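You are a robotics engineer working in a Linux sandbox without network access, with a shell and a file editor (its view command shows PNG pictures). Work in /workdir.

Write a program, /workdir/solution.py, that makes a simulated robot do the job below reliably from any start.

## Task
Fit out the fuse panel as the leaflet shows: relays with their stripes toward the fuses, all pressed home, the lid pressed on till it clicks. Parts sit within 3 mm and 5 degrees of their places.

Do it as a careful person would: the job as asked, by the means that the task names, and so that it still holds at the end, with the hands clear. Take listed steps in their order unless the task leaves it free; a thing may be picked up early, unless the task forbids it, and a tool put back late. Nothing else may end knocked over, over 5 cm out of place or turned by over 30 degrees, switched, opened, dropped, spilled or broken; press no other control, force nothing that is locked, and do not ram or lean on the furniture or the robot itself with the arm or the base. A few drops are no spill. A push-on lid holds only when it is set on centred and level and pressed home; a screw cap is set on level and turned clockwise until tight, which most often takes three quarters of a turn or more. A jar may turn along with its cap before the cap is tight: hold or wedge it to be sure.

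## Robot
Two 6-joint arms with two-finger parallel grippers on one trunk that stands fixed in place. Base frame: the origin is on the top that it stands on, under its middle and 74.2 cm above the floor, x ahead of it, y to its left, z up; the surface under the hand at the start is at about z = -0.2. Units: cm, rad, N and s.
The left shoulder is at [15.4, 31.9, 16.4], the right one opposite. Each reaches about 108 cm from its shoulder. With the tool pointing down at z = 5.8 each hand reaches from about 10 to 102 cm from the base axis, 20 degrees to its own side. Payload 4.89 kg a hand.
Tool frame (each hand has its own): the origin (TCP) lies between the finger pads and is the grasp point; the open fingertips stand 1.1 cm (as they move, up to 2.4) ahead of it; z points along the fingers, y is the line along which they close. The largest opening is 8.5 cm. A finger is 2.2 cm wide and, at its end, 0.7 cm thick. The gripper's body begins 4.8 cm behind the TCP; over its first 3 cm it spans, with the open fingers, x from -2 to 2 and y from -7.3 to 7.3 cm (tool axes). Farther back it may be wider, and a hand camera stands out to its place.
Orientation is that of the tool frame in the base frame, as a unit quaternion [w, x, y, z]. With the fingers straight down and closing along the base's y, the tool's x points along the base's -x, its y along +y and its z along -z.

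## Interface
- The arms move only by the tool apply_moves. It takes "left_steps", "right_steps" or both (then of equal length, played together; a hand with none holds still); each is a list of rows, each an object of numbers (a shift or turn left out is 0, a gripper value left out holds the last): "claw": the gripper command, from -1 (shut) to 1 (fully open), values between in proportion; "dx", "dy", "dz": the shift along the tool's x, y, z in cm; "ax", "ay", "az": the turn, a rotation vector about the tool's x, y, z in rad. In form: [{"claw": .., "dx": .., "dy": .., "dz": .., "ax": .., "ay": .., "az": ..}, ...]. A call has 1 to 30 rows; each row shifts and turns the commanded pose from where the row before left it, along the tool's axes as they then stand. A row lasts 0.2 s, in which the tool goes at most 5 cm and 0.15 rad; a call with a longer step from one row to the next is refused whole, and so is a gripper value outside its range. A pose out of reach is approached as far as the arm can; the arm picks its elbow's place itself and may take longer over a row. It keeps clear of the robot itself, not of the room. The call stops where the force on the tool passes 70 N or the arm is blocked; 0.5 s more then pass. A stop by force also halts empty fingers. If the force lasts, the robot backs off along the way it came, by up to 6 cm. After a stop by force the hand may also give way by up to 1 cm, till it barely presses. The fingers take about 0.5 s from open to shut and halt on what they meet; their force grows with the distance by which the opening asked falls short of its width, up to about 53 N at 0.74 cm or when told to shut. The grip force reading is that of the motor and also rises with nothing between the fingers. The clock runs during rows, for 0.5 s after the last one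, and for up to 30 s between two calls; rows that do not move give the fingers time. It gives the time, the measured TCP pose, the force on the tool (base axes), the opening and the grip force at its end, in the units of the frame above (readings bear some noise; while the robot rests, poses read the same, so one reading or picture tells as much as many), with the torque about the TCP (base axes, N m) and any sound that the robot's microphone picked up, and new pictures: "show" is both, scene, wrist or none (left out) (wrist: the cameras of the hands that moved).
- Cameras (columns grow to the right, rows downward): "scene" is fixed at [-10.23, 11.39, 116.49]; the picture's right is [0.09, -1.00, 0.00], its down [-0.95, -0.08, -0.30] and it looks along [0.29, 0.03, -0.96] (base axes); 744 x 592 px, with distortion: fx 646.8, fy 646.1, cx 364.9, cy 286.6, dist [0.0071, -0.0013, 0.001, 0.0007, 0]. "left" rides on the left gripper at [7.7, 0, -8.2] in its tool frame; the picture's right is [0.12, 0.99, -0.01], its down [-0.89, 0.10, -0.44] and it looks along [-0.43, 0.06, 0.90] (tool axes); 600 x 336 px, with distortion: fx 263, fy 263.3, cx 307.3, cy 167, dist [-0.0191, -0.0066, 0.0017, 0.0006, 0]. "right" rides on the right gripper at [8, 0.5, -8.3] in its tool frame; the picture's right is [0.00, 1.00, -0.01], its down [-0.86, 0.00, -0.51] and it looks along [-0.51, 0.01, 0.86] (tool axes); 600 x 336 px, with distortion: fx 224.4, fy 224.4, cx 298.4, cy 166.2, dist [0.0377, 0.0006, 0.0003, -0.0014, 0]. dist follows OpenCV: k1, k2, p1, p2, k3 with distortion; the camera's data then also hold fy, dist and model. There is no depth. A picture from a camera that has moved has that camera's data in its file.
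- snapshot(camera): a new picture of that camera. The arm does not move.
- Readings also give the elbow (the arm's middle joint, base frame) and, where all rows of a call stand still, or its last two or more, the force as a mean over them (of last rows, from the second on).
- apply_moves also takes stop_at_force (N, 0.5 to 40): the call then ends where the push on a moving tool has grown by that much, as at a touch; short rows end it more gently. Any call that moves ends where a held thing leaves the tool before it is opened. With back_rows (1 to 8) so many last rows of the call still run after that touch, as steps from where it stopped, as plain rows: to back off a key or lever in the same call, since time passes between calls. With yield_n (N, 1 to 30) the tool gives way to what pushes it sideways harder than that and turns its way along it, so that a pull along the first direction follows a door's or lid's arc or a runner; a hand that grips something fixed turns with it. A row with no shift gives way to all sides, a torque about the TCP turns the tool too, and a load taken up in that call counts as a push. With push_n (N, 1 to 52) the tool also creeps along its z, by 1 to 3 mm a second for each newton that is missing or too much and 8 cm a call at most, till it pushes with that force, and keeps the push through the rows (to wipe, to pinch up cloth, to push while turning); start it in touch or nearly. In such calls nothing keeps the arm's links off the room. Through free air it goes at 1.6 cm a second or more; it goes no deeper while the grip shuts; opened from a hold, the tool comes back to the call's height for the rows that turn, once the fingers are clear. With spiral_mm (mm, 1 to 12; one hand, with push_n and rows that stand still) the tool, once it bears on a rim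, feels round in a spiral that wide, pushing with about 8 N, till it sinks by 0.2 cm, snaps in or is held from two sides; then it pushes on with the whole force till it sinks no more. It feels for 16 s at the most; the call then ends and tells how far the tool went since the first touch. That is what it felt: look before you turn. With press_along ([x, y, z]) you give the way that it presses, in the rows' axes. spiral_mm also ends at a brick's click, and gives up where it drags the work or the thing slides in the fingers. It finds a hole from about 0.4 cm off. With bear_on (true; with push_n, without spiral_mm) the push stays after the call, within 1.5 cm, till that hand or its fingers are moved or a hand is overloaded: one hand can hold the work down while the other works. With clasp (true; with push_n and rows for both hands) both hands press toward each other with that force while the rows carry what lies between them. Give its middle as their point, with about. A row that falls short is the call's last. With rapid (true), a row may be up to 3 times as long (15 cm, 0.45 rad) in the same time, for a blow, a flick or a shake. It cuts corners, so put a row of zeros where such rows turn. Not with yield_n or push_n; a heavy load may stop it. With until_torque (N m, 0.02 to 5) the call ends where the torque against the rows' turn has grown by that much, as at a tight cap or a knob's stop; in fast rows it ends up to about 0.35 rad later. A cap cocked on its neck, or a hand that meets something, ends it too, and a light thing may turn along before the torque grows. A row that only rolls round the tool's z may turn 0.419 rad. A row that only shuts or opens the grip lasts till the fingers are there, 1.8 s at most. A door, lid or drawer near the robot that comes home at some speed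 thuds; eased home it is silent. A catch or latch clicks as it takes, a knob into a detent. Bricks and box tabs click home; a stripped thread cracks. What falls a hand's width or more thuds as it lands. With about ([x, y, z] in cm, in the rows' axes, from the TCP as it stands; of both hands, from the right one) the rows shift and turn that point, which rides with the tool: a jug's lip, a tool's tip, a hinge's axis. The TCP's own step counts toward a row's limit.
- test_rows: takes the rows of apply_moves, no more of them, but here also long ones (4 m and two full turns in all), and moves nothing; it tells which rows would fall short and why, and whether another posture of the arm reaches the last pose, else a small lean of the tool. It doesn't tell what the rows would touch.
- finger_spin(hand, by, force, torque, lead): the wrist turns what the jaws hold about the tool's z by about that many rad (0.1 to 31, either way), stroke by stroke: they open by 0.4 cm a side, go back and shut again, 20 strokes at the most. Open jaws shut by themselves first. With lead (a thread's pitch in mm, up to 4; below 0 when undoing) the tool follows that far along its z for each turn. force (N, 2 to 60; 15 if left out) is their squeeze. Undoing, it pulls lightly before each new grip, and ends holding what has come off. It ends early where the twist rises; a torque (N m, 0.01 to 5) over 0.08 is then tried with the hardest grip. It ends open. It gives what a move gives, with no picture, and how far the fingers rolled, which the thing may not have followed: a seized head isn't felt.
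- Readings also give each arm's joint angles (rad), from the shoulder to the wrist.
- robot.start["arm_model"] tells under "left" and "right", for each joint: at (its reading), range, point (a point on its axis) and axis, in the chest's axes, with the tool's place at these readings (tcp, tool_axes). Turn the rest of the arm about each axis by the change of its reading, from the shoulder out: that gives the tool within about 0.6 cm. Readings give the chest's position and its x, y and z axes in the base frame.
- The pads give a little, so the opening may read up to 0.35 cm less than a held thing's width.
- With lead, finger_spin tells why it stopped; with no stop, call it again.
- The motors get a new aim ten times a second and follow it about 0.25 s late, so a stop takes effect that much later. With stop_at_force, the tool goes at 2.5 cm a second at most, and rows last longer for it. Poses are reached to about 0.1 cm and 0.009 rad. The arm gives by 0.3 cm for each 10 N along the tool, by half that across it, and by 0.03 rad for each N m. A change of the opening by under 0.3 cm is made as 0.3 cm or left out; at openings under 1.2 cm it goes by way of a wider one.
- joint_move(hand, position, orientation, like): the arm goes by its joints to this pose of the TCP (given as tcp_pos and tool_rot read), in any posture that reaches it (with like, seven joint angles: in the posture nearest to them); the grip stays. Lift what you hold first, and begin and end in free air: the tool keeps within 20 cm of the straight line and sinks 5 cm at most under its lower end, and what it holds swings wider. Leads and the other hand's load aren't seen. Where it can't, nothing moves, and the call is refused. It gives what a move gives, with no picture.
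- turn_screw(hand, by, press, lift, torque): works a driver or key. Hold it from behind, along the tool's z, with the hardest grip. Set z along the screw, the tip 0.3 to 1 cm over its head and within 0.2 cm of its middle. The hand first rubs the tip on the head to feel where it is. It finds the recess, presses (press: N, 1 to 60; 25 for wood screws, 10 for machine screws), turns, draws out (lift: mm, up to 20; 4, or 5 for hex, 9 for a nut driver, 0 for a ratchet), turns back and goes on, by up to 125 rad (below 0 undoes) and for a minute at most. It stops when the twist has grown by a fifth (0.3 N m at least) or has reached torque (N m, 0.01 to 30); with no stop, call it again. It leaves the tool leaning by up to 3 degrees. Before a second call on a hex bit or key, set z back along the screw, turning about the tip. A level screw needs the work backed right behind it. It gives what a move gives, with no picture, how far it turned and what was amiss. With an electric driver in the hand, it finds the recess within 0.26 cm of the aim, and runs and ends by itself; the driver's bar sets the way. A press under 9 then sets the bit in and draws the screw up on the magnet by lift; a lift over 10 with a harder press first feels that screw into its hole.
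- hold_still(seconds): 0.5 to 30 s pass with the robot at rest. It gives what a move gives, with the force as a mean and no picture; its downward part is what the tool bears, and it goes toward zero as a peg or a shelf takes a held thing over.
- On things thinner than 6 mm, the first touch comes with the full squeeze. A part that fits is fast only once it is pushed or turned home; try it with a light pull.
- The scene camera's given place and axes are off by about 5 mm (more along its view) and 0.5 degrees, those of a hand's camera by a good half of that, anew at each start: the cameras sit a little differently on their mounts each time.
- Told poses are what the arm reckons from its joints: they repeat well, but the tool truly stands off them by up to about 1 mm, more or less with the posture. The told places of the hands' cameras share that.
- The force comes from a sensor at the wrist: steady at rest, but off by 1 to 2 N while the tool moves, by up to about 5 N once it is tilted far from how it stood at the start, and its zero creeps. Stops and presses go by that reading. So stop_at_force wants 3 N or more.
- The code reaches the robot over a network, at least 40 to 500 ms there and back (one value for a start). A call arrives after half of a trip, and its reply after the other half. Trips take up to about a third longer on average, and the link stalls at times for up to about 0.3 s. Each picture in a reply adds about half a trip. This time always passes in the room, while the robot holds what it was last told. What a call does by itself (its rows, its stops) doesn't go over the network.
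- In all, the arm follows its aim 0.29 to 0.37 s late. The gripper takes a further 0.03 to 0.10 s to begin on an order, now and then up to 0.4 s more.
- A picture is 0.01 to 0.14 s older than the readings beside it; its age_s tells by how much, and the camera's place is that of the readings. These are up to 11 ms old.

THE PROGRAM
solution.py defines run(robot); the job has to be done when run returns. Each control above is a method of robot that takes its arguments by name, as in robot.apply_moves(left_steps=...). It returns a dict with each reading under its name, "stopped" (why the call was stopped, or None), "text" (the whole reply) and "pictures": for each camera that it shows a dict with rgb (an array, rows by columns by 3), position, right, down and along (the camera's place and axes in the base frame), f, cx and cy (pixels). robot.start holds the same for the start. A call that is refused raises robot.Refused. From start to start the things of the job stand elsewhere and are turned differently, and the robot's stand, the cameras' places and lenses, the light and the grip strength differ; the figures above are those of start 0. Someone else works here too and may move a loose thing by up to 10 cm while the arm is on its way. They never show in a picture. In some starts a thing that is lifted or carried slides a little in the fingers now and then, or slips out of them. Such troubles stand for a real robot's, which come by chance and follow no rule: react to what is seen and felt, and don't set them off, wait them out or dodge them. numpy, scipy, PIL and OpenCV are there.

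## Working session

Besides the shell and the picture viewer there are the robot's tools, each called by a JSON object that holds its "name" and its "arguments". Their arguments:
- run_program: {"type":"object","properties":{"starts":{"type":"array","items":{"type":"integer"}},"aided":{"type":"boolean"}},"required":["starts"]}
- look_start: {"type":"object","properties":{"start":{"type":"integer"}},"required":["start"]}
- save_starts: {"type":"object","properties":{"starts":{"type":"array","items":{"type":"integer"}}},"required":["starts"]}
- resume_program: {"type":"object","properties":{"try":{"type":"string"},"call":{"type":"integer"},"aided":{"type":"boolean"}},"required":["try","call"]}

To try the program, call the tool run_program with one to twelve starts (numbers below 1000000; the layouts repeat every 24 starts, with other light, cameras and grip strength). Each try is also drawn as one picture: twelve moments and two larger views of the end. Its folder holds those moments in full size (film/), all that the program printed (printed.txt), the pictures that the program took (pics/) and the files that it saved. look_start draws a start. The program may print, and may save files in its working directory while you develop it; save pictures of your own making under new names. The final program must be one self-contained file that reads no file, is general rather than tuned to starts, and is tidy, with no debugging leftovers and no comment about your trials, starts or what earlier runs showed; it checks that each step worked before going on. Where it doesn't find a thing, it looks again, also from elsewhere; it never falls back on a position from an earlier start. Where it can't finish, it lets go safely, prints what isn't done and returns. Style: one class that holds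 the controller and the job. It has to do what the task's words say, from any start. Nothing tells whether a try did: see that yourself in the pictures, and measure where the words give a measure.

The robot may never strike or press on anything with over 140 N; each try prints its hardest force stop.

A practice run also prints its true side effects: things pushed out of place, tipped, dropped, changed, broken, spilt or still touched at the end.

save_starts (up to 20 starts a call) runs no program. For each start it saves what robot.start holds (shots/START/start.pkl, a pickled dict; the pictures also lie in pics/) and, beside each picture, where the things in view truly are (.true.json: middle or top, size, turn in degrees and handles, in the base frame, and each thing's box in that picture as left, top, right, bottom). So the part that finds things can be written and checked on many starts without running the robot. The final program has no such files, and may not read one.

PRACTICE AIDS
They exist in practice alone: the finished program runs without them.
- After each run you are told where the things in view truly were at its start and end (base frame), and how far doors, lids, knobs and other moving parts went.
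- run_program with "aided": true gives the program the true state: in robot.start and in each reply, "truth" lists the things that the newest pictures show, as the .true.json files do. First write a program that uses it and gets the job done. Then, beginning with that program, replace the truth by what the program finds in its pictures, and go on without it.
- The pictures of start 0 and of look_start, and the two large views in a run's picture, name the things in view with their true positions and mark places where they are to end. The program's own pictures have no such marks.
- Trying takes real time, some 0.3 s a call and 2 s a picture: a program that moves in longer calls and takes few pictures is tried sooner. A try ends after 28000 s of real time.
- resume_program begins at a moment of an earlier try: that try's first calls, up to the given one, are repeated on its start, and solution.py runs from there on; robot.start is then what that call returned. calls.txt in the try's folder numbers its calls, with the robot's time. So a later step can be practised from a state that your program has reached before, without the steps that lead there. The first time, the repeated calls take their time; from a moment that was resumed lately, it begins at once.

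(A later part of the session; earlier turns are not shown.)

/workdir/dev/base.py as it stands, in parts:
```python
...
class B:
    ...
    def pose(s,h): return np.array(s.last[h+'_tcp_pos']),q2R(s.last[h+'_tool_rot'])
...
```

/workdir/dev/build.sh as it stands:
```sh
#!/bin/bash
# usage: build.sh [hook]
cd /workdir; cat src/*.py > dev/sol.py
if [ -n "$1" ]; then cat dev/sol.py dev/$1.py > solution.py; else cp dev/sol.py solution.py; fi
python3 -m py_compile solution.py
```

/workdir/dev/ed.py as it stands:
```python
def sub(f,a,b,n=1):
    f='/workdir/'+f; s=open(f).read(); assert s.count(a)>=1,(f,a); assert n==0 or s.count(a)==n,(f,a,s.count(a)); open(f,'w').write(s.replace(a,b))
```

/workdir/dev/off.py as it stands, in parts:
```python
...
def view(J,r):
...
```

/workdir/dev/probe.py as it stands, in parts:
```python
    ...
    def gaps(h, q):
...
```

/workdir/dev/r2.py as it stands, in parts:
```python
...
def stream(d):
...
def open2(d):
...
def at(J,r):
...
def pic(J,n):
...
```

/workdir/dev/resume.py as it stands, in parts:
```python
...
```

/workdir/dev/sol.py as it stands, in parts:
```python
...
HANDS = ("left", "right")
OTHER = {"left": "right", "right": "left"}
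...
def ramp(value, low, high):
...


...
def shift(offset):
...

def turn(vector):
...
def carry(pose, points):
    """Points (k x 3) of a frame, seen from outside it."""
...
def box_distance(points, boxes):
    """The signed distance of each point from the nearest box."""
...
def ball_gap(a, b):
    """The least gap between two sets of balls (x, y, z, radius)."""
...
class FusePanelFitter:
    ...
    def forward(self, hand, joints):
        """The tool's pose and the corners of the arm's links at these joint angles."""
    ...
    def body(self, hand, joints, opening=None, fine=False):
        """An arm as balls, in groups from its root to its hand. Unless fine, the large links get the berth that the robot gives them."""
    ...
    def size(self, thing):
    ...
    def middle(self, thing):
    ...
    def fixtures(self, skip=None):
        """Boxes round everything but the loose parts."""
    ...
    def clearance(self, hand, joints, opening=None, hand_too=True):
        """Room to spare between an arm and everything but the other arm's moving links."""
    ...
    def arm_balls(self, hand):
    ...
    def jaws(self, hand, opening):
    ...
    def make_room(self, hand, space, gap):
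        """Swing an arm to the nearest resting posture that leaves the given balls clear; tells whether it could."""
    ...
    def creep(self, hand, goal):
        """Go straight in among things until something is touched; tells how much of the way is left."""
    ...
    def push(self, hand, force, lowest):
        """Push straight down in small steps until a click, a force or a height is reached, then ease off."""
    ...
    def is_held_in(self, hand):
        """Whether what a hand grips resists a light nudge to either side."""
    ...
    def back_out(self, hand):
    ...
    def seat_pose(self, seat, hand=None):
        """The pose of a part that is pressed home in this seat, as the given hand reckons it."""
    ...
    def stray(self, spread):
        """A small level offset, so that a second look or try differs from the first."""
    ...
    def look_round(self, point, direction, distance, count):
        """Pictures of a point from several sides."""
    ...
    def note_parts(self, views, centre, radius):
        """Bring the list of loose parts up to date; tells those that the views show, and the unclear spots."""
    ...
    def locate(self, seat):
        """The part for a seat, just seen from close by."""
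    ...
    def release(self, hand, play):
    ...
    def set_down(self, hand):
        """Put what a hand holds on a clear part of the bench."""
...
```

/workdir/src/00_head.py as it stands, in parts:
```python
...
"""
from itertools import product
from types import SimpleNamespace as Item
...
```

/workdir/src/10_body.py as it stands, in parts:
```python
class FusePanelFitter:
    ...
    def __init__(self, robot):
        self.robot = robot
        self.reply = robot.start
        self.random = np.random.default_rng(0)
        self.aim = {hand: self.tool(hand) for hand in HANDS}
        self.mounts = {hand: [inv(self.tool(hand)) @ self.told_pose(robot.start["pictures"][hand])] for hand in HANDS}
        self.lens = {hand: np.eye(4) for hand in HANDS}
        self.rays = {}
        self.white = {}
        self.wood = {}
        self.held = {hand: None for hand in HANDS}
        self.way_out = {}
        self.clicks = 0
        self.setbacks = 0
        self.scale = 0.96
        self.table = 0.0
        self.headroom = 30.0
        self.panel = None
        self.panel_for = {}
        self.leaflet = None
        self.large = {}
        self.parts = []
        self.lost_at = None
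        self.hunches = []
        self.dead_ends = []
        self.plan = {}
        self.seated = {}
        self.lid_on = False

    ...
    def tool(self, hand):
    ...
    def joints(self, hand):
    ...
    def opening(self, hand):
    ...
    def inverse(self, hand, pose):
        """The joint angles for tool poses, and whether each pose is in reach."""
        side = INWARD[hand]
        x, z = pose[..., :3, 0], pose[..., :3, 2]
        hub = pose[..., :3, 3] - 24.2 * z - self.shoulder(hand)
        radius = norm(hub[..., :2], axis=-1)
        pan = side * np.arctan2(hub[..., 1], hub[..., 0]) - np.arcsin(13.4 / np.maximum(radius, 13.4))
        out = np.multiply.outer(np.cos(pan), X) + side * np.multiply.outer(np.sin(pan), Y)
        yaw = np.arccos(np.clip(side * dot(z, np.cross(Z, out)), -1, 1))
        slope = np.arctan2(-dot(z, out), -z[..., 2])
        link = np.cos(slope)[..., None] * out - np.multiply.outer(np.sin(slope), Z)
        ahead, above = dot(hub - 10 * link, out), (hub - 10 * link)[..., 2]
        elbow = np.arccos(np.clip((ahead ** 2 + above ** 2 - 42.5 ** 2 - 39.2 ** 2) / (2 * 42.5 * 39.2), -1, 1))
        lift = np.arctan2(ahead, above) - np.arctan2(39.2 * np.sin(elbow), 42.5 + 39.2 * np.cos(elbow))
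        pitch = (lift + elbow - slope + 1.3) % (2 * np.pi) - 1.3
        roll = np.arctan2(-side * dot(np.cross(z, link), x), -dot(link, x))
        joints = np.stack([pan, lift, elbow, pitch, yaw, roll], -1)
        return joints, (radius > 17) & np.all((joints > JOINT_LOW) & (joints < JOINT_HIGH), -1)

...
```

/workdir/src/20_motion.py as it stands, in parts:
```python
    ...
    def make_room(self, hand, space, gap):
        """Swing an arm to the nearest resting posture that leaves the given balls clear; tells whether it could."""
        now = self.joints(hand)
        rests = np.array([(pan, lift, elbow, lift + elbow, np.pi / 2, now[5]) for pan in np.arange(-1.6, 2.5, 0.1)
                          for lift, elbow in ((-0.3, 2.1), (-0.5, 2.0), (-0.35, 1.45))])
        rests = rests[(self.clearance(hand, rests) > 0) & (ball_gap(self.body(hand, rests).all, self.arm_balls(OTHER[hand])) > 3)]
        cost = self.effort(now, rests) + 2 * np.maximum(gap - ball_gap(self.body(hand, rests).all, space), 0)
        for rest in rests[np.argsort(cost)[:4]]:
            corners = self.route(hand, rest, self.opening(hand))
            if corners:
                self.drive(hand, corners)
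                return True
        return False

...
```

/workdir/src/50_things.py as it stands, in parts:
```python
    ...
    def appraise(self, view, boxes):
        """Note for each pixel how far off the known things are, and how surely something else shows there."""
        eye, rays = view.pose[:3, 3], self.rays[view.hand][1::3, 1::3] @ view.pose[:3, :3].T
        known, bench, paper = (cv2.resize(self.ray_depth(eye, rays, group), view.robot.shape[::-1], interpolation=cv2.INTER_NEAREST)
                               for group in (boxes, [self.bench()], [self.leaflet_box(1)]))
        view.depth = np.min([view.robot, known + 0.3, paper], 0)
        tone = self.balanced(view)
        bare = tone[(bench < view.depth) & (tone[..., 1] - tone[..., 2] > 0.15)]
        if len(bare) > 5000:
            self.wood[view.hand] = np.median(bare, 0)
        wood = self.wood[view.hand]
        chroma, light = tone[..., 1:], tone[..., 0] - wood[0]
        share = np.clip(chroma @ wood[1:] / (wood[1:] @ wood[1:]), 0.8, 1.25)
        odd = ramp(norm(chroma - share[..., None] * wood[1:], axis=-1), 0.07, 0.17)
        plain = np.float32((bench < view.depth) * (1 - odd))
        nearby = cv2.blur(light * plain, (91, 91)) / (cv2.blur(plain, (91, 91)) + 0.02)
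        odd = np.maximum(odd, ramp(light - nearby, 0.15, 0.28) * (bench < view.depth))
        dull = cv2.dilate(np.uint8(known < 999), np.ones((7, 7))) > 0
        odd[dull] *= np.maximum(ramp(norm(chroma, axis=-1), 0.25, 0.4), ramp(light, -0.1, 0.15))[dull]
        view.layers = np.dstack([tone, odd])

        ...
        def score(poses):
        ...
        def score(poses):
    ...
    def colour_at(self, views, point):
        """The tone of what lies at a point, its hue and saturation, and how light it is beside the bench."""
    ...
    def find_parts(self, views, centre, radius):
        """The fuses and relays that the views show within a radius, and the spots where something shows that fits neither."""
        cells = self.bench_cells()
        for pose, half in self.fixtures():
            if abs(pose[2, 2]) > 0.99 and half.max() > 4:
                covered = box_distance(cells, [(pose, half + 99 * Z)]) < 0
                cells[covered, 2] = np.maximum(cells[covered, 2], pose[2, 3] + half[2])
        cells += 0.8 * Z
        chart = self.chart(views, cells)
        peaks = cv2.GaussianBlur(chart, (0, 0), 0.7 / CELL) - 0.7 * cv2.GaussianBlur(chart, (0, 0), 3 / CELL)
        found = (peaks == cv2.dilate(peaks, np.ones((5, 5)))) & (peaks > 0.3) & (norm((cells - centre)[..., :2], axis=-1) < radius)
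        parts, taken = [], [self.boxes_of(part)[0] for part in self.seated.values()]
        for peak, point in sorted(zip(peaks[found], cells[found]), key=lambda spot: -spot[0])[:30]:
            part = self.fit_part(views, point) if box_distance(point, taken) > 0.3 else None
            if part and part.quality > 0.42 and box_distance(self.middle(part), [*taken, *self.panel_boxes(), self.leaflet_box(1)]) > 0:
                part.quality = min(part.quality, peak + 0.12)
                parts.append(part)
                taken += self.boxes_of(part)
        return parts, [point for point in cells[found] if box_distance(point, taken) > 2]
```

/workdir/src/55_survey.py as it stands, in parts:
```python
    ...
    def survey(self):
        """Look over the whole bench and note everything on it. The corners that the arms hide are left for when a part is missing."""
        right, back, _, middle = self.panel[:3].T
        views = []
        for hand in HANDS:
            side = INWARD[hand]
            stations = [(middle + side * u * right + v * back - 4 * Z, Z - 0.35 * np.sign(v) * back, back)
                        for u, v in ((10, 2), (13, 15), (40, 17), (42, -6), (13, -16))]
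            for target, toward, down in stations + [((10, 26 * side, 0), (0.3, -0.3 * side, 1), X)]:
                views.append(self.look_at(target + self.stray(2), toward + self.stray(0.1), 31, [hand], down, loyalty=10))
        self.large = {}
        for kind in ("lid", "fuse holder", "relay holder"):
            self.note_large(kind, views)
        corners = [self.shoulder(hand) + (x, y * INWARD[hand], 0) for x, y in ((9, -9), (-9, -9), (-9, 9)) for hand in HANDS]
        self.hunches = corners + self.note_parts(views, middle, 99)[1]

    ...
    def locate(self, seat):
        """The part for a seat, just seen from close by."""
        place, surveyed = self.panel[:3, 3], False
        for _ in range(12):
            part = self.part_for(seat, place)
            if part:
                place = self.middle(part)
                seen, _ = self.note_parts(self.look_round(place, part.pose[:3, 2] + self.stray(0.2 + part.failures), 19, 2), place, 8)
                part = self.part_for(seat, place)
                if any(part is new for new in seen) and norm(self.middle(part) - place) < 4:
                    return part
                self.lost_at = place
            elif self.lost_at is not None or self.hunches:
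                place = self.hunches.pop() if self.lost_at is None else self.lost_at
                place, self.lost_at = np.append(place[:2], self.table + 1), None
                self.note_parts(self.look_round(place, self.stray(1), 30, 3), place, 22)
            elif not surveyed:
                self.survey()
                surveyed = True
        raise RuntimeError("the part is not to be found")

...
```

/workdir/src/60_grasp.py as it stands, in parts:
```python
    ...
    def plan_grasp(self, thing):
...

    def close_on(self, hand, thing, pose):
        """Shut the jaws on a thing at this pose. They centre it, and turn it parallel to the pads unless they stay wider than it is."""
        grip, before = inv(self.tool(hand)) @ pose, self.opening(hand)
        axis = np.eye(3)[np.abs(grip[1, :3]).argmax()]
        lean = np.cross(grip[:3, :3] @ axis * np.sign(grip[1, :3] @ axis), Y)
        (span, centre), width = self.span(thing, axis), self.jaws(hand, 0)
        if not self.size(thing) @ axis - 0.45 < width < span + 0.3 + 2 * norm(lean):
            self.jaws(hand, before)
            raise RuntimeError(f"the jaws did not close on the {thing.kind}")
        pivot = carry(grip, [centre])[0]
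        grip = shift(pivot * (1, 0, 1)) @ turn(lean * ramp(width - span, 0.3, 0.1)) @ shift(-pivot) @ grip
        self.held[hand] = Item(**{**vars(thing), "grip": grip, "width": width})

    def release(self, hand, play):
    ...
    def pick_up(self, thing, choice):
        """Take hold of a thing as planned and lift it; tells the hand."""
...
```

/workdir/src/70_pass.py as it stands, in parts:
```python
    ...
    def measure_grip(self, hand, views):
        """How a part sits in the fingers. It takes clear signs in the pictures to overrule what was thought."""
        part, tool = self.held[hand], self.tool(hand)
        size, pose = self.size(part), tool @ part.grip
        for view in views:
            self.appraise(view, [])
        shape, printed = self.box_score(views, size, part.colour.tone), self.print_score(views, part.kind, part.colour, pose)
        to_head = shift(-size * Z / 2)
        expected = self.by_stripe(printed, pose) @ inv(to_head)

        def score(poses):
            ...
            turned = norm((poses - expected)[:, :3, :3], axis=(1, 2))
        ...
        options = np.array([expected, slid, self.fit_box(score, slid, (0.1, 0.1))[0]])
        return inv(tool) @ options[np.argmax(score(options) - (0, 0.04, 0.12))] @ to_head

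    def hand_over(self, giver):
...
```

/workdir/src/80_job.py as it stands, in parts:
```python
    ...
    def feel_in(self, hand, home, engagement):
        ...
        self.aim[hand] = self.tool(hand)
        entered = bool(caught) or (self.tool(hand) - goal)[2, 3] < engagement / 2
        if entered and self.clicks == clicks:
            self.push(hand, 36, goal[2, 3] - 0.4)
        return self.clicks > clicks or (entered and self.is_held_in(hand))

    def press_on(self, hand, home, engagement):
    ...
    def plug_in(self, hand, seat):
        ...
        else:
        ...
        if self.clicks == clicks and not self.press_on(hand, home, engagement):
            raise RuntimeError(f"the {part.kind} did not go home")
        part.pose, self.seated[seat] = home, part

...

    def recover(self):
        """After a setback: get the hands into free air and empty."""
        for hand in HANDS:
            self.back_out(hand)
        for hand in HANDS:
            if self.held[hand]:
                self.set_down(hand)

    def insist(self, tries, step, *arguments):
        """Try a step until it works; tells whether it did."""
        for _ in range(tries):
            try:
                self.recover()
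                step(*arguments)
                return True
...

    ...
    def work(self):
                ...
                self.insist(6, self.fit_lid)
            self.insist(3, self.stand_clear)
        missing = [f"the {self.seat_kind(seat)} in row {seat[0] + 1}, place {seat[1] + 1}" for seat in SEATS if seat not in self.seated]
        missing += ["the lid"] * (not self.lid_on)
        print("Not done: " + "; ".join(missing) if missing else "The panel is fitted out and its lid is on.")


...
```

View /workdir/tmp/a.png

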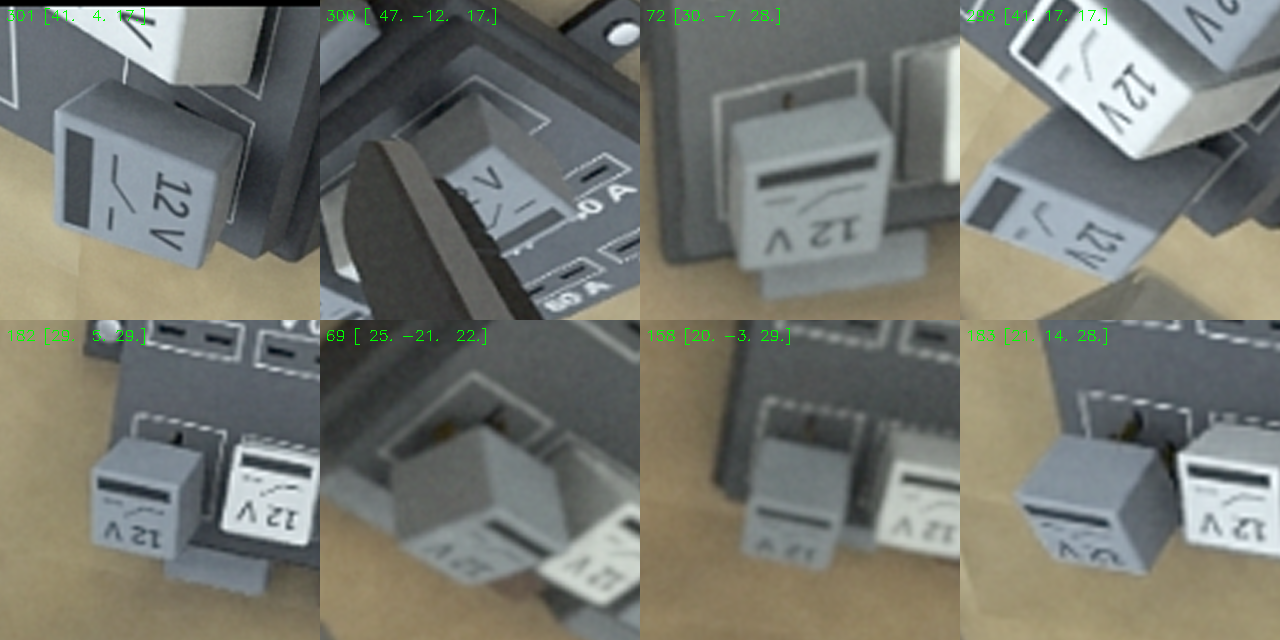

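```bash
cd /workdir && cat > dev/t_depth.py <<'EOF'
import sys,re; sys.path.insert(0,'/workdir/dev')
from r2 import *
np.set_printoptions(precision=2,suppress=True,linewidth=200)
out={}; lean=[]
for d in sorted(sum([glob.glob('/workdir/runs/%s_*'%a) for a in sys.argv[1:]],[])):
    G={r['n']:r['state']['held'] for r in stream(d) if 'n' in r and 'state' in r}
    for l in open(d+'/log.txt'):
        m=re.search(r'measure_grip (\w+) pics\[(\d+)[^\]]*\] \[([^\]]*)\] \[([^\]]*)\]',l)
        if m:
            t=G[int(m.group(2))][m.group(1)]; dd,w=(np.array(m.group(k).split(),float) for k in (3,4)); grip=t.grip@shift(dd)@turn(w); zs=[]; snap=False
            ln=np.arccos(np.abs(grip[1,:3]).max().clip(0,1)); l0=np.arccos(np.abs(t.grip[1,:3]).max().clip(0,1))
            if ln>0.03 and norm(w)>0.03: lean.append('%s:%s %s %.2f(%.2f) w%.2f'%(d[-2:],m.group(2),t.kind[0],ln,l0,t.width))
        m=re.search(r'\*call.* \[([^\]]*)\] F',l)
        if m and 'zs' in globals(): zs.append(eval(m.group(1))[2]); snap|='snap' in l
        m=re.search(r'feel_in \w+ \[([^\]]*)\] ([\d.]+) -> (\w+)',l)
        if m and zs and float(m.group(1).split()[2])<7.5:
            goal=float(m.group(1).split()[2])-inv(grip)[2,3]
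            out.setdefault((t.kind,snap,m.group(3)),[]).append((zs[0]-goal,zs[-1]-goal))
for k,v in sorted(out.items()):
    v=np.array(v); print(k,len(v),'first',np.percentile(v[:,0],(0,50,90,98,100)),'last',np.sort(v[:,1])[-8:],np.median(v[:,1]).round(2))
print(lean)
EOF
python3 dev/t_depth.py 022 023 025
```

```text
('fuse', False, 'False') 2 first [-0.03  0.06  0.13  0.14  0.15] last [-0.04  0.07] 0.01
('fuse', False, 'True') 76 first [0.35 0.77 0.95 1.04 1.06] last [0.5  0.5  0.51 0.52 0.56 0.57 0.57 0.58] 0.39
('fuse', True, 'True') 173 first [-0.12  0.51  0.7   0.87  0.92] last [0.11 0.16 0.16 0.17 0.17 0.18 0.18 0.3 ] -0.01
('relay', False, 'True') 34 first [0.44 0.67 0.86 0.99 0.99] last [0.45 0.45 0.46 0.47 0.48 0.53 0.57 0.75] 0.4
('relay', True, 'True') 96 first [-0.13  0.51  0.72  0.79  0.88] last [0.17 0.17 0.19 0.2  0.24 0.24 0.26 0.27] 0.06
['54:50 r 0.03(0.00) w2.71', '57:43 r 0.07(0.00) w2.64', '57:47 r 0.06(0.00) w2.75', '57:51 r 0.08(0.00) w2.64', '57:55 r 0.05(0.00) w2.69', '57:59 r 0.08(0.00) w2.59', '59:61 r 0.10(0.00) w2.59', '59:63 r 0.07(0.00) w2.73', '63:51 r 0.04(0.00) w2.60', '64:274 r 0.04(0.00) w2.75', '64:61 r 0.09(0.00) w2.75', '71:47 r 0.04(0.00) w2.60', '88:31 r 0.09(0.00) w2.68', '88:56 r 0.05(0.00) w2.68', '72:30 r 0.17(0.06) w2.93', '72:67 r 0.10(0.09) w2.96', '73:51 r 0.07(0.00) w2.62', '73:64 r 0.08(0.00) w2.69', '73:66 r 0.08(0.00) w2.69', '74:43 r 0.08(0.00) w2.76', '79:69 r 0.06(0.00) w2.64', '80:39 r 0.03(0.00) w2.80', '80:51 r 0.10(0.02) w2.91', '80:55 r 0.03(0.03) w2.80', '85:35 r 0.06(0.00) w2.65', '85:43 r 0.07(0.00) w2.60', '85:51 r 0.05(0.00) w2.60', '85:59 r 0.09(0.00) w2.60', '85:109 f 0.17(0.00) w2.76', '93:60 r 0.07(0.00) w2.60', '94:45 r 0.04(0.00) w2.72', '95:37 r 0.23(0.15) w2.84', '95:61 r 0.09(0.00) w2.65', '95:63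 r 0.09(0.00) w2.72']
```

```bash
cd /workdir && python3 - <<'EOF'
import sys; sys.path.insert(0,'dev')
from ed import sub
sub('src/10_body.py','''        pan = side * np.arctan2(hub[..., 1], hub[..., 0]) - np.arcsin(13.4 / np.maximum(radius, 13.4))
''','''        pan = (side * np.arctan2(hub[..., 1], hub[..., 0]) - np.arcsin(13.4 / np.maximum(radius, 13.4)) + 2.7) % (2 * np.pi) - 2.7
''')
sub('src/50_things.py',"ramp(light, -0.1, 0.15))[dull]","ramp(light - self.dimmest, 0, 0.25))[dull]")
sub('src/10_body.py','''        self.lost_at = None
''','''        self.dimmest = -0.1
        self.lost_at = None
''')
EOF
dev/build.sh log; cat > dev/t_x.py <<'EOF'
import sys,time; sys.path.insert(0,'/workdir/dev')
from r2 import *
np.set_printoptions(precision=1,suppress=True,linewidth=200)
for s in '95 93 94 72 73 74 75 79 80 82 85 86'.split():
    J=open2(s); N=[r['n'] for r in J.pics if r['tag'][-1]=='survey'][:12]
    V=[pic(J,n) for n in N]; at(J,J.pics[N[-1]+1]); line=s
    grey=[round(p.colour.light,2) for p in J.parts if p.colour.saturation<.25]
    for v in V: J.appraise(v,J.fixtures())
    def L(pts): return np.median([J.colour_at(V,p).light for p in pts]).round(2)
    line+=' grey %s panel %s '%(min(grey),L(carry(J.panel,[(u,1.9,0.1) for u in (-6,-2,2,6)])))+' '.join('%s %s'%(k[:1],L(carry(t.pose,[(u,1.7,-.1+2*(k=='lid')) for u in (-9,9)]))) for k,t in J.large.items())
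    for d in (-0.1,-0.35):
        J.dimmest=d; J.parts=[]; P,U=J.note_parts(V,J.panel[:3,3],99); P.sort(key=lambda p:-p.quality)
        line+=' | %d ?%d %s'%(len(P),len(U),[round(float(p.quality),2) for p in P[14:]])
    print(line)
    if s=='95':
        V=[pic(J,n) for n in (66,67,68)]; print([(J.middle(p),p.quality) for p in J.note_parts(V,np.array([32.7,-3,4.8]),8)[0]])
EOF
python3 dev/t_x.py
```

```text
95 grey 0.18 panel -0.33 l -0.14 f -0.2 r -0.2 | 14 ?1 [] | 15 ?28 [0.59]
[(array([33.2, -3.1,  5.6]), 0.6276112384962008)]
93 grey 0.26 panel -0.17 l -0.12 f -0.09 r -0.13 | 15 ?3 [0.66] | 17 ?30 [0.66, 0.47, 0.47]
94 grey 0.18 panel -0.28 l -0.27 f -0.18 r -0.21 | 15 ?0 [0.56] | 16 ?12 [0.56, 0.42]
72 grey 0.17 panel -0.11 l -0.18 f -0.07 r -0.15 | 15 ?2 [0.59] | 15 ?38 [0.43]
73 grey 0.29 panel -0.14 l -0.14 f -0.17 r -0.79 | 15 ?3 [0.65] | 16 ?29 [0.65, 0.5]
74 grey 0.34 panel -0.1 l -0.18 f -0.2 r -0.19 | 15 ?2 [0.66] | 16 ?24 [0.67, 0.46]
75 grey 0.27 panel -0.2 l -0.13 f -0.02 r -0.06 | 15 ?5 [0.66] | 19 ?40 [0.66, 0.47, 0.47, 0.47, 0.45]
79 grey 0.19 panel -0.08 l -0.17 f -0.65 r -0.04 | 15 ?11 [0.7] | 18 ?34 [0.7, 0.44, 0.43, 0.42]
80 grey 0.27 panel -0.12 l -0.19 f -0.15 r -0.21 | 15 ?1 [0.73] | 15 ?36 [0.73]
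82 grey 0.18 panel -0.24 l -0.21 f -0.08 r -0.18 | 15 ?2 [0.66] | 17 ?30 [0.66, 0.43, 0.43]
85 grey 0.3 panel -0.28 l -0.13 f -0.82 r -0.23 | 15 ?1 [0.55] | 15 ?14 [0.55]
86 grey 0.55 panel -0.13 l -0.05 f -0.15 r -0.14 | 15 ?5 [0.7] | 16 ?39 [0.7, 0.44]
```

```bash
cd /workdir && python3 - <<'EOF'
import sys; sys.path.insert(0,'dev')
from ed import sub
sub('src/50_things.py','''        plain = np.float32((bench < view.depth) * (1 - odd))
        nearby = cv2.blur(light * plain, (91, 91)) / (cv2.blur(plain, (91, 91)) + 0.02)
        odd = np.maximum(odd, ramp(light - nearby, 0.15, 0.28) * (bench < view.depth))
''','''
        def lighter_than(ground):
            return light - cv2.blur(light * np.float32(ground), (91, 91)) / (cv2.blur(np.float32(ground), (91, 91)) + 0.02)
        odd = np.maximum(odd, ramp(lighter_than((bench < view.depth) * (1 - odd)), 0.15, 0.28) * (bench < view.depth))
''')
sub('src/50_things.py','''        odd[dull] *= np.maximum(ramp(norm(chroma, axis=-1), 0.25, 0.4), ramp(light - self.dimmest, 0, 0.25))[dull]
''','''        signs = ramp(norm(chroma, axis=-1), 0.25, 0.4), ramp(light, -0.1, 0.15), ramp(lighter_than(known < view.depth), self.dimmest, self.dimmest + 0.2)
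        odd[dull] *= np.max(signs, 0)[dull]
''')
EOF
dev/build.sh log; sed -i 's/for d in (-0.1,-0.35)/for d in (0.3,0.2)/' dev/t_x.py; sed -i 's/^    if s==.95.:/        if s=="95":/; s/^        V=\[pic(J,n) for n in (66,67,68)\]; print(\[(J.middle(p),p.quality) for p in J.note_parts(V,/            K=open2(s); K.dimmest=d; W=[pic(K,n) for n in (66,67,68)]; print([(K.middle(p),p.quality) for p in K.note_parts(W,/' dev/t_x.py; python3 dev/t_x.py | sed 's/grey.* r [-0-9.]* |/|/'
```

```text
  File "/workdir/dev/t_x.py", line 15
    if s=="95":
IndentationError: unexpected indent
```

```bash
cd /workdir && cat > dev/t_x.py <<'EOF'
import sys,time; sys.path.insert(0,'/workdir/dev')
from r2 import *
np.set_printoptions(precision=1,suppress=True,linewidth=200)
D=eval(sys.argv[1])
K=open2('95')
for d in D:
    for N in ((66,67,68),(69,72),(298,301)):
        K.dimmest=d; W=[pic(K,n) for n in N]; print(d,[(K.middle(p),round(p.quality,2)) for p in K.note_parts(W,np.array([32.7,-3,4.8]),6)[0]],end=' ')
    print()
for s in '95 93 94 72 73 74 75 79 80 82 85 86'.split():
    J=open2(s); N=[r['n'] for r in J.pics if r['tag'][-1]=='survey'][:12]
    V=[pic(J,n) for n in N]; at(J,J.pics[N[-1]+1]); line=s
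    for d in D:
        J.dimmest=d; J.parts=[]; P,U=J.note_parts(V,J.panel[:3,3],99); P.sort(key=lambda p:-p.quality)
        line+=' | %d ?%d %s'%(len(P),len(U),[round(float(p.quality),2) for p in P[14:]])
    print(line)
EOF
python3 dev/t_x.py 0.25,0.15
```

```text
0.25 [] 0.25 [] 0.25 [(array([32.4, -4.6,  3.6]), 0.46)] 
0.15 [(array([33.2, -3.1,  5.5]), np.float32(0.53))] 0.15 [] 0.15 [(array([32.2, -4.8,  4.7]), 0.45)] 
95 | 15 ?1 [0.59] | 15 ?6 [0.63]
93 | 15 ?3 [0.66] | 15 ?3 [0.66]
94 | 15 ?1 [0.56] | 15 ?2 [0.56]
72 | 15 ?3 [0.59] | 15 ?4 [0.59]
73 | 15 ?3 [0.65] | 15 ?3 [0.65]
74 | 15 ?3 [0.66] | 15 ?4 [0.66]
75 | 15 ?6 [0.66] | 15 ?12 [0.66]
79 | 15 ?11 [0.7] | 15 ?11 [0.7]
80 | 15 ?1 [0.73] | 15 ?3 [0.73]
82 | 15 ?3 [0.66] | 15 ?5 [0.66]
85 | 15 ?1 [0.55] | 15 ?2 [0.55]
86 | 15 ?5 [0.7] | 15 ?6 [0.7]
```

```bash
cd /workdir && python3 dev/t_x.py 0.1,0.05
```

```text
0.1 [(array([33.2, -3.1,  5.6]), 0.6)] 0.1 [(array([33.2, -3. ,  5.3]), np.float32(0.5)), (array([27.4, -2.6,  4.3]), 0.44)] 0.1 [(array([31.9, -4.5,  4. ]), 0.44)] 
0.05 [(array([33.2, -3.1,  5.6]), 0.63)] 0.05 [(array([33.2, -3.1,  5.3]), np.float32(0.57))] 0.05 [(array([32.2, -4.5,  3.6]), 0.47)] 
95 | 15 ?12 [0.64] | 15 ?19 [0.64]
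93 | 15 ?7 [0.66] | 16 ?9 [0.66, 0.46]
94 | 15 ?6 [0.56] | 15 ?18 [0.56]
72 | 15 ?12 [0.59] | 15 ?16 [0.59]
73 | 15 ?5 [0.65] | 15 ?11 [0.65]
74 | 15 ?5 [0.67] | 16 ?19 [0.67, 0.44]
75 | 15 ?20 [0.66] | 16 ?21 [0.66, 0.44]
79 | 15 ?12 [0.7] | 15 ?22 [0.69]
80 | 15 ?7 [0.73] | 16 ?16 [0.73, 0.42]
82 | 15 ?7 [0.66] | 16 ?17 [0.66, 0.42]
85 | 15 ?9 [0.55] | 15 ?18 [0.55]
86 | 15 ?6 [0.71] | 15 ?21 [0.7]
```

```bash
cd /workdir && for f in runs/02[235]_*/log.txt; do awk '/fit_lid/{f=1} f' $f | python3 -c "
import sys,re
o=[]
for l in sys.stdin:
    m=re.search(r'\*call.* \[([^\]]*)\] F \[([^\]]*)\]',l)
    if m: o.append('%.2f/%d%s'%(eval(m.group(1))[2],eval(m.group(2))[2],'S'*('snap' in l)))
    m=re.search(r'(feel_in|press_on) \w+ \[([^\]]*)\]',l)
    if m: o.append(m.group(1)[0]+m.group(2).split()[2])
print(' '.join(o))"; done
```

```text
9.41/0 9.27/23S f8.37
9.42/0 9.29/15S f8.41
9.29/0 9.16/14S f8.28
9.90/10 9.87/17 9.87/30 9.86/33 9.88/8 f8.89 11.33/0 11.32/12 11.31/22 11.29/35 11.19/43S p8.89
9.81/0 9.79/19 9.78/28 9.77/35 f8.75 11.22/0 11.21/12 11.20/22 11.19/34 11.18/43 11.08/53S p8.75
9.81/0 9.79/21 9.78/35 f8.74 11.25/1 11.23/13 11.22/23 11.21/34 11.08/44S p8.74
8.88/4 8.87/14 8.84/24 8.76/31S f7.83
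12.61/0 9.18/-3S f8.22

9.63/1 9.52/20S f8.68
9.85/4 9.82/14 9.82/26 9.81/33 9.84/3 f8.92 11.40/1 11.38/21 11.37/31 11.26/38S p8.92
9.57/-1 9.45/17S f8.53
9.44/1 9.40/20 9.39/33 f8.43 10.95/1 10.92/23 10.91/33 10.79/41S p8.43
9.92/-2 9.88/16 9.87/27 9.53/28 9.50/30 9.49/33 f8.87 11.40/1 11.38/23 11.37/33 11.35/44 11.27/55S p8.87
10.13/7 10.11/17 10.04/29S 10.04/5 f9.3
9.95/1 9.88/16 9.88/17 9.85/31 9.83/34 f8.52 10.99/1 10.97/25 10.96/35 10.84/46S p8.52
9.34/7 9.33/17 9.32/27 9.21/36S f8.3
9.07/-1 9.06/19 9.05/28 9.05/33 f7.97 10.51/2 10.49/23 10.48/32 10.47/41 10.35/50S p7.97
10.46/-1 10.43/20 10.33/26S f8.92
9.58/0 9.54/12 9.53/34 f8.52 11.15/0 11.14/12 11.13/23 11.12/34 11.01/42S p8.52
9.90/8 9.88/17 9.80/28S 9.80/8 f8.97
9.80/0 9.75/18 9.71/28 9.65/32S f8.77
10.00/0 9.95/23 9.87/35S f8.99
9.63/5 9.58/16 9.47/26S 9.47/9 f8.57
9.37/0 9.29/20 9.21/29S f8.36
```

```bash
cd /workdir && python3 - <<'EOF'
import sys; sys.path.insert(0,'dev')
from ed import sub
sub('src/50_things.py',"self.dimmest, self.dimmest + 0.2)","0.12, 0.32)")
sub('src/10_body.py','''        self.dimmest = -0.1
''','')
sub('src/50_things.py','''        for peak, point in sorted(zip(peaks[found], cells[found]), key=lambda spot: -spot[0])[:30]:
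''','''        spots = sorted(zip(peaks[found], cells[found]), key=lambda spot: -spot[0])[:30]
        for peak, point in spots:
''')
sub('src/50_things.py',"[point for point in cells[found] if box_distance(point, taken) > 2]","[point for _, point in spots if box_distance(point, taken) > 2]")
sub('src/55_survey.py',"((9, -9), (-9, -9), (-9, 9))","((-9, 9), (-9, -9), (9, -9))")
sub('src/55_survey.py',"corners + self.note_parts(views, middle, 99)[1]","self.note_parts(views, middle, 99)[1][:6] + corners")
sub('src/55_survey.py',"self.hunches.pop()","self.hunches.pop(0)")
sub('src/60_grasp.py','''    def close_on(self, hand, thing, pose):
        """Shut the jaws on a thing at this pose. They centre it, and turn it parallel to the pads unless they stay wider than it is."""
        grip, before = inv(self.tool(hand)) @ pose, self.opening(hand)
        axis = np.eye(3)[np.abs(grip[1, :3]).argmax()]
        lean = np.cross(grip[:3, :3] @ axis * np.sign(grip[1, :3] @ axis), Y)
        (span, centre), width = self.span(thing, axis), self.jaws(hand, 0)
        if not self.size(thing) @ axis - 0.45 < width < span + 0.3 + 2 * norm(lean):
            self.jaws(hand, before)
            raise RuntimeError(f"the jaws did not close on the {thing.kind}")
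        pivot = carry(grip, [centre])[0]
        grip = shift(pivot * (1, 0, 1)) @ turn(lean * ramp(width - span, 0.3, 0.1)) @ shift(-pivot) @ grip
        self.held[hand] = Item(**{**vars(thing), "grip": grip, "width": width})
''','''    def centred(self, thing, grip, width):
        """A grip as the jaws make it: they centre a thing, and turn it parallel to the pads unless they stay wider than it is."""
        axis = np.eye(3)[np.abs(grip[1, :3]).argmax()]
        lean = np.cross(grip[:3, :3] @ axis * np.sign(grip[1, :3] @ axis), Y)
        span, centre = self.span(thing, axis)
        pivot = carry(grip, [centre])[0]
        return shift(pivot * (1, 0, 1)) @ turn(lean * ramp(width - span, 0.3, 0.1)) @ shift(-pivot) @ grip

    def close_on(self, hand, thing, pose):
        """Shut the jaws on a thing at this pose, and see that they stop at its width."""
        grip, before = inv(self.tool(hand)) @ pose, self.opening(hand)
        axis, width = np.eye(3)[np.abs(grip[1, :3]).argmax()], self.jaws(hand, 0)
        if not self.size(thing) @ axis - 0.45 < width < self.span(thing, axis)[0] + 0.3 + 2 * norm(np.cross(grip[1, :3], axis)):
            self.jaws(hand, before)
            raise RuntimeError(f"the jaws did not close on the {thing.kind}")
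        self.held[hand] = Item(**{**vars(thing), "grip": self.centred(thing, grip, width), "width": width})
''')
sub('src/70_pass.py','''        return inv(tool) @ options[np.argmax(score(options) - (0, 0.04, 0.12))] @ to_head
''','''        return self.centred(part, inv(tool) @ options[np.argmax(score(options) - (0, 0.04, 0.12))] @ to_head, self.opening(hand))
''')
sub('src/80_job.py','''        entered = bool(caught) or (self.tool(hand) - goal)[2, 3] < engagement / 2
        if entered and self.clicks == clicks:
            self.push(hand, 36, goal[2, 3] - 0.4)
        return self.clicks > clicks or (entered and self.is_held_in(hand))
''','''
        def deep():
            return (self.tool(hand) - goal)[2, 3] < 0.58 * engagement
        if self.clicks == clicks and (caught or deep()):
            self.push(hand, 36, goal[2, 3] - 0.4)
        return self.clicks > clicks or (deep() and self.is_held_in(hand))
''')
sub('src/80_job.py','''            raise RuntimeError(f"the {part.kind} did not go home")
''','''            part.pose = shift(0.7 * engagement * Z) @ home
            self.pick_up(part, self.plan_grasp(part))
            raise RuntimeError(f"the {part.kind} did not go home and was taken out again")
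''')
EOF
dev/build.sh log; cat > dev/t_x.py <<'EOF'
import sys,time; sys.path.insert(0,'/workdir/dev')
from r2 import *
np.set_printoptions(precision=2,suppress=True,linewidth=200)
for s in ('93','94'):
    J=open2(s)
    for r in J.fails:
        if 'no camera' not in r['fail']: continue
        at(J,r); print(s,r['call'],J.joints('left'),J.joints('right'),[round(float(J.clearance(h,J.joints(h))),1) for h in HANDS],round(float(ball_gap(J.arm_balls('left'),J.arm_balls('right'))),1))
EOF
python3 dev/t_x.py; grep -B3 -A3 "no camera" runs/025_start94/log.txt | cut -c1-150 | head -30;  grep -B14 -A3 "does not go" runs/025_start72/log.txt | cut -c1-220
```

```text
93 104 [1.2  0.43 1.73 2.27 1.2  2.83] [ 1.   -0.35  1.45  1.1   1.57  2.47] [0.5, 2.1] 2.8
93 114 [1.58 0.57 1.62 2.41 1.92 1.23] [ 2.   -0.3   2.1   1.8   1.57  0.17] [-1.8, 2.1] 0.9
93 114 [1.58 0.57 1.62 2.41 1.92 1.23] [ 2.   -0.3   2.1   1.8   1.57  0.17] [-1.8, 2.1] 0.9
94 428 [-1.6  -0.3   2.1   1.8   1.57  0.3 ] [1.36 0.45 1.71 2.42 1.61 1.75] [2.1, 0.4] 2.1
94 428 [-1.6  -0.3   2.1   1.8   1.57  0.3 ] [1.36 0.45 1.71 2.42 1.61 1.75] [2.1, 0.4] 2.1
94 428 [-1.6  -0.3   2.1   1.8   1.57  0.3 ] [1.36 0.45 1.71 2.42 1.61 1.75] [2.1, 0.4] 2.1
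94 428 [-1.6  -0.3   2.1   1.8   1.57  0.3 ] [1.36 0.45 1.71 2.42 1.61 1.75] [2.1, 0.4] 2.1
94 578 [ 1.6  -0.5   2.    1.5   1.57 -0.8 ] [1.36 0.47 1.7  2.39 1.6  2.13] [2.1, 0.6] 1.9
 832  836    *call 422 right {}  snap [23.41, 8.04, 6.36] F [-2.1, -3.9, 15.0] w 0.88 []
 834  837   feel_in right [23.38  8.    5.22] 1.23 -> True
 837  839 fit_seat (1, 3) call 425 pic 101
 847  847  !! fit_seat no camera can be brought to look there call 428 pic 102
 847  847 fit_seat (1, 3) call 428 pic 102
 847  848  !! fit_seat no camera can be brought to look there call 428 pic 102
 847  848 fit_seat (1, 3) call 428 pic 102
 847  849  !! fit_seat no camera can be brought to look there call 428 pic 102
 847  849 fit_seat (1, 3) call 428 pic 102
 847  850  !! fit_seat no camera can be brought to look there call 428 pic 102
 847  850 fit_seat (1, 4) call 428 pic 102
 861  864  note_parts pics[102, 103] [32.39 23.94 -0.33] 8 -> [fuse[32.4 23.9 -0.3] q0.77 h15, fuse[39.6 23.2 -0.3] q0.84 h48]
 861  865  plan_grasp fuse[32.4 23.9 -0.3] q0.77 h15 -> right c1.6 o4.6
--
1115 1101    *call 571 right {}  snap [19.01, 10.99, 6.19] F [-0.4, -2.8, 21.4] w 0.88 []
1117 1102   feel_in right [19.01 11.06  5.22] 1.23 -> True
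1120 1104 fit_seat (2, 2) call 574 pic 136
1134 1116  !! fit_seat no camera can be brought to look there call 578 pic 137
1134 1116 fit_seat (2, 2) call 578 pic 137
1144 1125  note_parts pics[137, 138] [ 7.45 30.13 -0.33] 8 -> [fuse[ 7.5 30.  -0.3] q0.83 h51]
1144 1125  plan_grasp fuse[ 7.5 30.  -0.3] q0.83 h51 -> right c10.5 o5.1
1074 1095    *call 521 left {'push_n': 12, 'spiral_mm': 4}  None [25.23, 12.13, 7.54] F [-1.5, 0.7, 6.4] w 0.87 [[0.09, -0.1, -0.02]]
1093 1097    *call 522 left {}  None [25.27, 12.09, 7.55] F [-1.9, 1.8, 18.4] w 0.87 []
1094 1098    *call 523 left {}  None [25.27, 12.07, 7.46] F [-2.3, 2.6, 28.0] w 0.87 []
1096 1100    *call 524 left {}  None [25.26, 12.07, 7.46] F [-2.1, 1.3, 34.3] w 0.87 []
1102 1104    is_held_in left -> False
1102 1104   feel_in left [25.01 12.16  5.99] 1.26 -> False
1105 1107   measure_grip left pics[130] [ 0.12 -0.    0.06] [0.   0.01 0.  ]
1113 1117   measure_grip left pics[131, 132] [ 0.19 -0.    0.1 ] [-0. -0. -0.]
1124 1146    *call 540 left {'push_n': 12, 'spiral_mm': 4}  None [25.0, 11.86, 7.46] F [-1.5, 0.0, 7.5] w 0.87 [[-0.03, -0.17, -0.01]]
1143 1148    *call 541 left {}  None [25.03, 11.84, 7.46] F [-3.3, 0.0, 19.4] w 0.87 []
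1144 1149    *call 542 left {}  None [25.04, 11.83, 7.45] F [-4.0, 1.7, 31.9] w 0.87 []
1146 1150    *call 543 left {}  None [25.03, 11.83, 7.45] F [-0.7, 3.2, 33.5] w 0.87 []
1152 1155    is_held_in left -> False
1152 1155   feel_in left [25.01 12.16  5.99] 1.26 -> False
1154 1157   !! plug_in the fuse does not go into its socket call 548 pic 133
1154 1157 set_down left call 548 pic 133
1167 1167 fit_seat (2, 1) call 554 pic 133
1174 1174  note_parts pics[133, 134] [42.94 -5.43  2.22] 8 -> [fuse[42.4 -5.3  0.3] q0.86 h12]
```

```bash
cd /workdir && python3 - <<'EOF'
import sys; sys.path.insert(0,'dev')
from ed import sub
sub('src/20_motion.py','''        rests = rests[(self.clearance(hand, rests) > 0) & (ball_gap(self.body(hand, rests).all, self.arm_balls(OTHER[hand])) > 3)]
''','''        gaps = ball_gap(self.body(hand, rests).all, self.arm_balls(OTHER[hand]))
        rests = rests[(self.clearance(hand, rests) > 0) & (gaps > min(3, gaps.max() - 0.3))]
''')
EOF
dev/build.sh log; cat > dev/t_x.py <<'EOF'
import sys,time; sys.path.insert(0,'/workdir/dev')
from r2 import *
np.set_printoptions(precision=1,suppress=True,linewidth=200)
def fake(J):
    def drive(hand,corners,opening=None):
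        q=corners[-1]; P=J.forward(hand,q)[0]; J.aim[hand]=P; J.reply[hand+'_tcp_pos']=P[:3,3]; J.reply[hand+'_tool_rot']=np.roll(Rotation.from_matrix(P[:3,:3]).as_quat(),1); J.reply[hand+'_joint angles']=np.insert(q,2,0); J.moves+=hand[0]
    J.drive=drive; J.moves=''
    def look(hand): J.moves+='*'; return Item(hand=hand)
    J.look=look
for s,pt in (('93',(4,-30,1)),('94',(7,30,0))):
    J=open2(s)
    for r in J.fails:
        if 'no camera' not in r['fail']: continue
        at(J,r); fake(J); part=min(J.parts,key=lambda p:norm(J.middle(p)-pt)); t=time.time()
        for k in range(3):
            try: J.look_round(J.middle(part),J.stray(1),19,2); J.moves+=' '
            except RuntimeError: J.moves+='FAIL '
        print(s,J.middle(part),J.moves,round((time.time()-t)/6,1))
EOF
python3 dev/t_x.py
```

```text
93 [  4.1 -29.7   1.2] rl*rl* rl*rl* rl*rl*  0.6
93 [  4.1 -29.7   1.2] rl*rl* rl*rl* rl*rl*  0.7
93 [  4.1 -29.7   1.2] rl*rrl* rl*rl* rl*rl*  1.0
94 [ 7.5 30.1 -0.3] lr*lr* lr*lr* lr*lr*  0.6
94 [ 7.5 30.1 -0.3] lr*lr* lr*lr* lr*lr*  0.6
94 [ 7.5 30.1 -0.3] lr*lr* lr*lr* FAIL  9.7
94 [ 7.5 30.1 -0.3] lr*lr* lr*lr* lr*lr*  0.7
94 [ 7.5 30.1 -0.3] lr*lr* lr*lr* lr*lr*  0.8
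```

```bash
cd /workdir && cat > dev/t_y.py <<'EOF'
exec(open('/workdir/dev/t_x.py').read().split("for s,pt")[0])
s=sys.argv[1]; J=open2(s); at(J,J.pics[26]); fake(J); rnd=np.random.default_rng(1); n=0; t0=time.time()
for k in range(60):
    a=rnd.uniform(-0.9,3.3); side=rnd.choice((-1,1)); pt=np.array([6+rnd.uniform(10,14)*np.sin(a),side*(42-rnd.uniform(10,14)*np.cos(a)),J.table+.5])
    if k%4==0: pt=np.array([8*np.sin(a),8*np.cos(a),J.table+.5])
    for rep in range(2):
        try: J.look_round(pt,J.stray(1),19,2); n+=1
        except RuntimeError:
            print('FAIL',pt,J.moves[-4:],J.joints('left'),J.joints('right'),end=' '); print([J.make_room(h,J.arm_balls(OTHER[h]),15) for h in HANDS])
print(n,time.time()-t0)
EOF
python3 dev/t_y.py 94 | tail -22
```

```text
120 214.50437021255493
```

```bash
cd /workdir && python3 - <<'EOF'
import sys; sys.path.insert(0,'dev')
from ed import sub
sub('src/80_job.py','''    def recover(self):
        """After a setback: get the hands into free air and empty."""
        for hand in HANDS:
            self.back_out(hand)
        for hand in HANDS:
            if self.held[hand]:
                self.set_down(hand)
''','''    def recover(self, afresh):
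        """After a setback: get the hands into free air and empty, and to start afresh, the arms to rest."""
        for hand in HANDS:
            self.back_out(hand)
        for hand in HANDS * afresh:
            self.make_room(hand, self.arm_balls(OTHER[hand]), 15)
        for hand in HANDS:
            if self.held[hand]:
                self.set_down(hand)

    def let_go(self, hand):
        """The last resort: lower what a hand holds straight down until it rests, and leave it there."""
        with suppress(RuntimeError, self.robot.Refused):
            self.creep(hand, shift((self.table - self.aim[hand][2, 3]) * Z) @ self.aim[hand])
            self.release(hand, 1.5)
            self.back_out(hand)
''')
sub('src/80_job.py','''        for _ in range(tries):
            try:
                self.recover()
''','''        for attempt in range(tries):
            try:
                self.recover(afresh=attempt > 1)
''')
sub('src/80_job.py','''            self.insist(3, self.stand_clear)
''','''            self.insist(3, self.stand_clear)
        for hand in HANDS:
            if self.held[hand]:
                self.let_go(hand)
''')
sub('src/00_head.py','from itertools import product','from contextlib import suppress\nfrom itertools import product')
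EOF
cat > tmp/body.py <<'EOF'
part = J.held['left']; J.held['left'] = None; home = J.seat_pose((0, 4), 'left'); part.pose = shift(0.7 * 1.1 * Z) @ home
J.pick_up(part, J.plan_grasp(part)); J.insist(4, J.fit_seat, (0, 4))
part = J.locate((1, 0)); h = J.pick_up(part, J.plan_grasp(part)); J.make_room(h, J.arm_balls(OTHER[h]), 15); J.let_go(h)
EOF
python3 dev/resume.py 95 65 tmp/body.py
```

```text
(no output)
```

{"name": "resume_program", "arguments": {"try": "025_start95", "call": 294}}

```text
start 95: the program ran to its end; ended at 625 s after 3 calls; force stops 0; side effects: fp relay0 is still touched; picture: runs/026_start95/film.png
truly, at the start (base frame, cm): blade fuse middle [52.9, 32.5, 0.0], turned -131.0 degrees; blade fuse middle [33.5, 47.7, 0.0], turned 1.0 degrees; blade fuse middle [45.5, 9.3, 0.0], turned -159.0 degrees; blade fuse middle [14.1, 28.3, 0.0], turned 27.0 degrees; blade fuse middle [47.1, -4.2, 0.0], turned -135.0 degrees; blade fuse middle [41.5, 15.8, 0.0], turned 138.0 degrees; blade fuse middle [38.8, 39.9, 0.0], turned 82.0 degrees; blade fuse middle [9.9, 23.2, 0.0], turned 65.0 degrees; blade fuse middle [15.5, 17.1, 0.0], turned 169.0 degrees; blade fuse middle [21.3, 20.7, 0.0], turned -104.0 degrees; cube relay middle [29.1, -42.6, 0.9], turned -143.0 degrees; cube relay middle [45.0, -11.1, 0.9], turned -41.0 degrees; cube relay middle [27.0, -19.9, 0.9], turned 42.0 degrees; cube relay middle [4.9, -12.6, 0.9], turned 108.0 degrees; panel lid middle [38.2, -24.5, 2.8], turned -89.0 degrees; fuse panel leaflet middle [64.1, 1.1, 12.5], turned -92.0 degrees
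truly, at the end (base frame, cm): blade fuse middle [52.9, 32.5, 0.0], turned -131.0 degrees; blade fuse middle [45.5, 9.3, 0.0], turned -159.0 degrees; blade fuse middle [14.1, 28.3, 0.0], turned 27.0 degrees; blade fuse middle [47.1, -4.2, 0.0], turned -135.0 degrees; blade fuse middle [41.5, 15.8, 0.0], turned 138.0 degrees; blade fuse middle [9.9, 23.2, 0.0], turned 65.0 degrees; blade fuse middle [15.5, 17.1, 0.0], turned 169.0 degrees; blade fuse middle [21.3, 20.7, 0.0], turned -104.0 degrees; cube relay middle [34.1, 11.1, 4.0], turned -97.0 degrees; cube relay middle [32.8, 0.6, 4.1], turned -97.0 degrees; cube relay middle [33.7, 7.6, 4.0], turned -96.0 degrees; cube relay middle [33.0, -3.1, 4.9], turned -97.0 degrees; cube relay middle [33.3, 4.1, 4.0], turned -97.0 degrees; panel lid middle [38.2, -24.5, 2.8], turned -89.0 degrees; relay holder middle [20.5, -19.9, 0.5], turned -58.0 degrees; fuse panel leaflet middle [64.1, 1.1, 12.5], turned -92.0 degrees
Traceback (most recent call last):
  File "solution.py", line 1785, in run
    J.pick_up(part, J.plan_grasp(part)); J.insist(4, J.fit_seat, (0, 4))
    ~~~~~~~~~^^^^^^^^^^^^^^^^^^^^^^^^^^
  File "solution.py", line 1771, in g
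    try: r = f(*a, **k)
             ~^^^^^^^^^
  File "solution.py", line 1347, in pick_up
    raise RuntimeError("the hand was held up on the way down")
RuntimeError: the hand was held up on the way down

sim 624 real 7 pics 1
```

```bash
cd /workdir && python3 - <<'EOF'
import sys; sys.path.insert(0,'dev')
from ed import sub
sub('src/80_job.py','''            part.pose = shift(0.7 * engagement * Z) @ home
            self.pick_up(part, self.plan_grasp(part))
            raise RuntimeError(f"the {part.kind} did not go home and was taken out again")
''','''            raise RuntimeError(f"the {part.kind} did not go home")
''')
EOF
cat > tmp/body.py <<'EOF'
J.held['left'] = None; J.lost_at = J.seat_pose((0, 4), 'left')[:3, 3]
J.insist(4, J.fit_seat, (0, 4))
part = J.locate((1, 0)); h = J.pick_up(part, J.plan_grasp(part)); J.make_room(h, J.arm_balls(OTHER[h]), 15); J.let_go(h)
EOF
python3 dev/resume.py 95 65 tmp/body.py 2>&1 | tail -1; python3 dev/resume.py runs/025_start95 65 tmp/body.py
```

```text
IndexError: list index out of range
```

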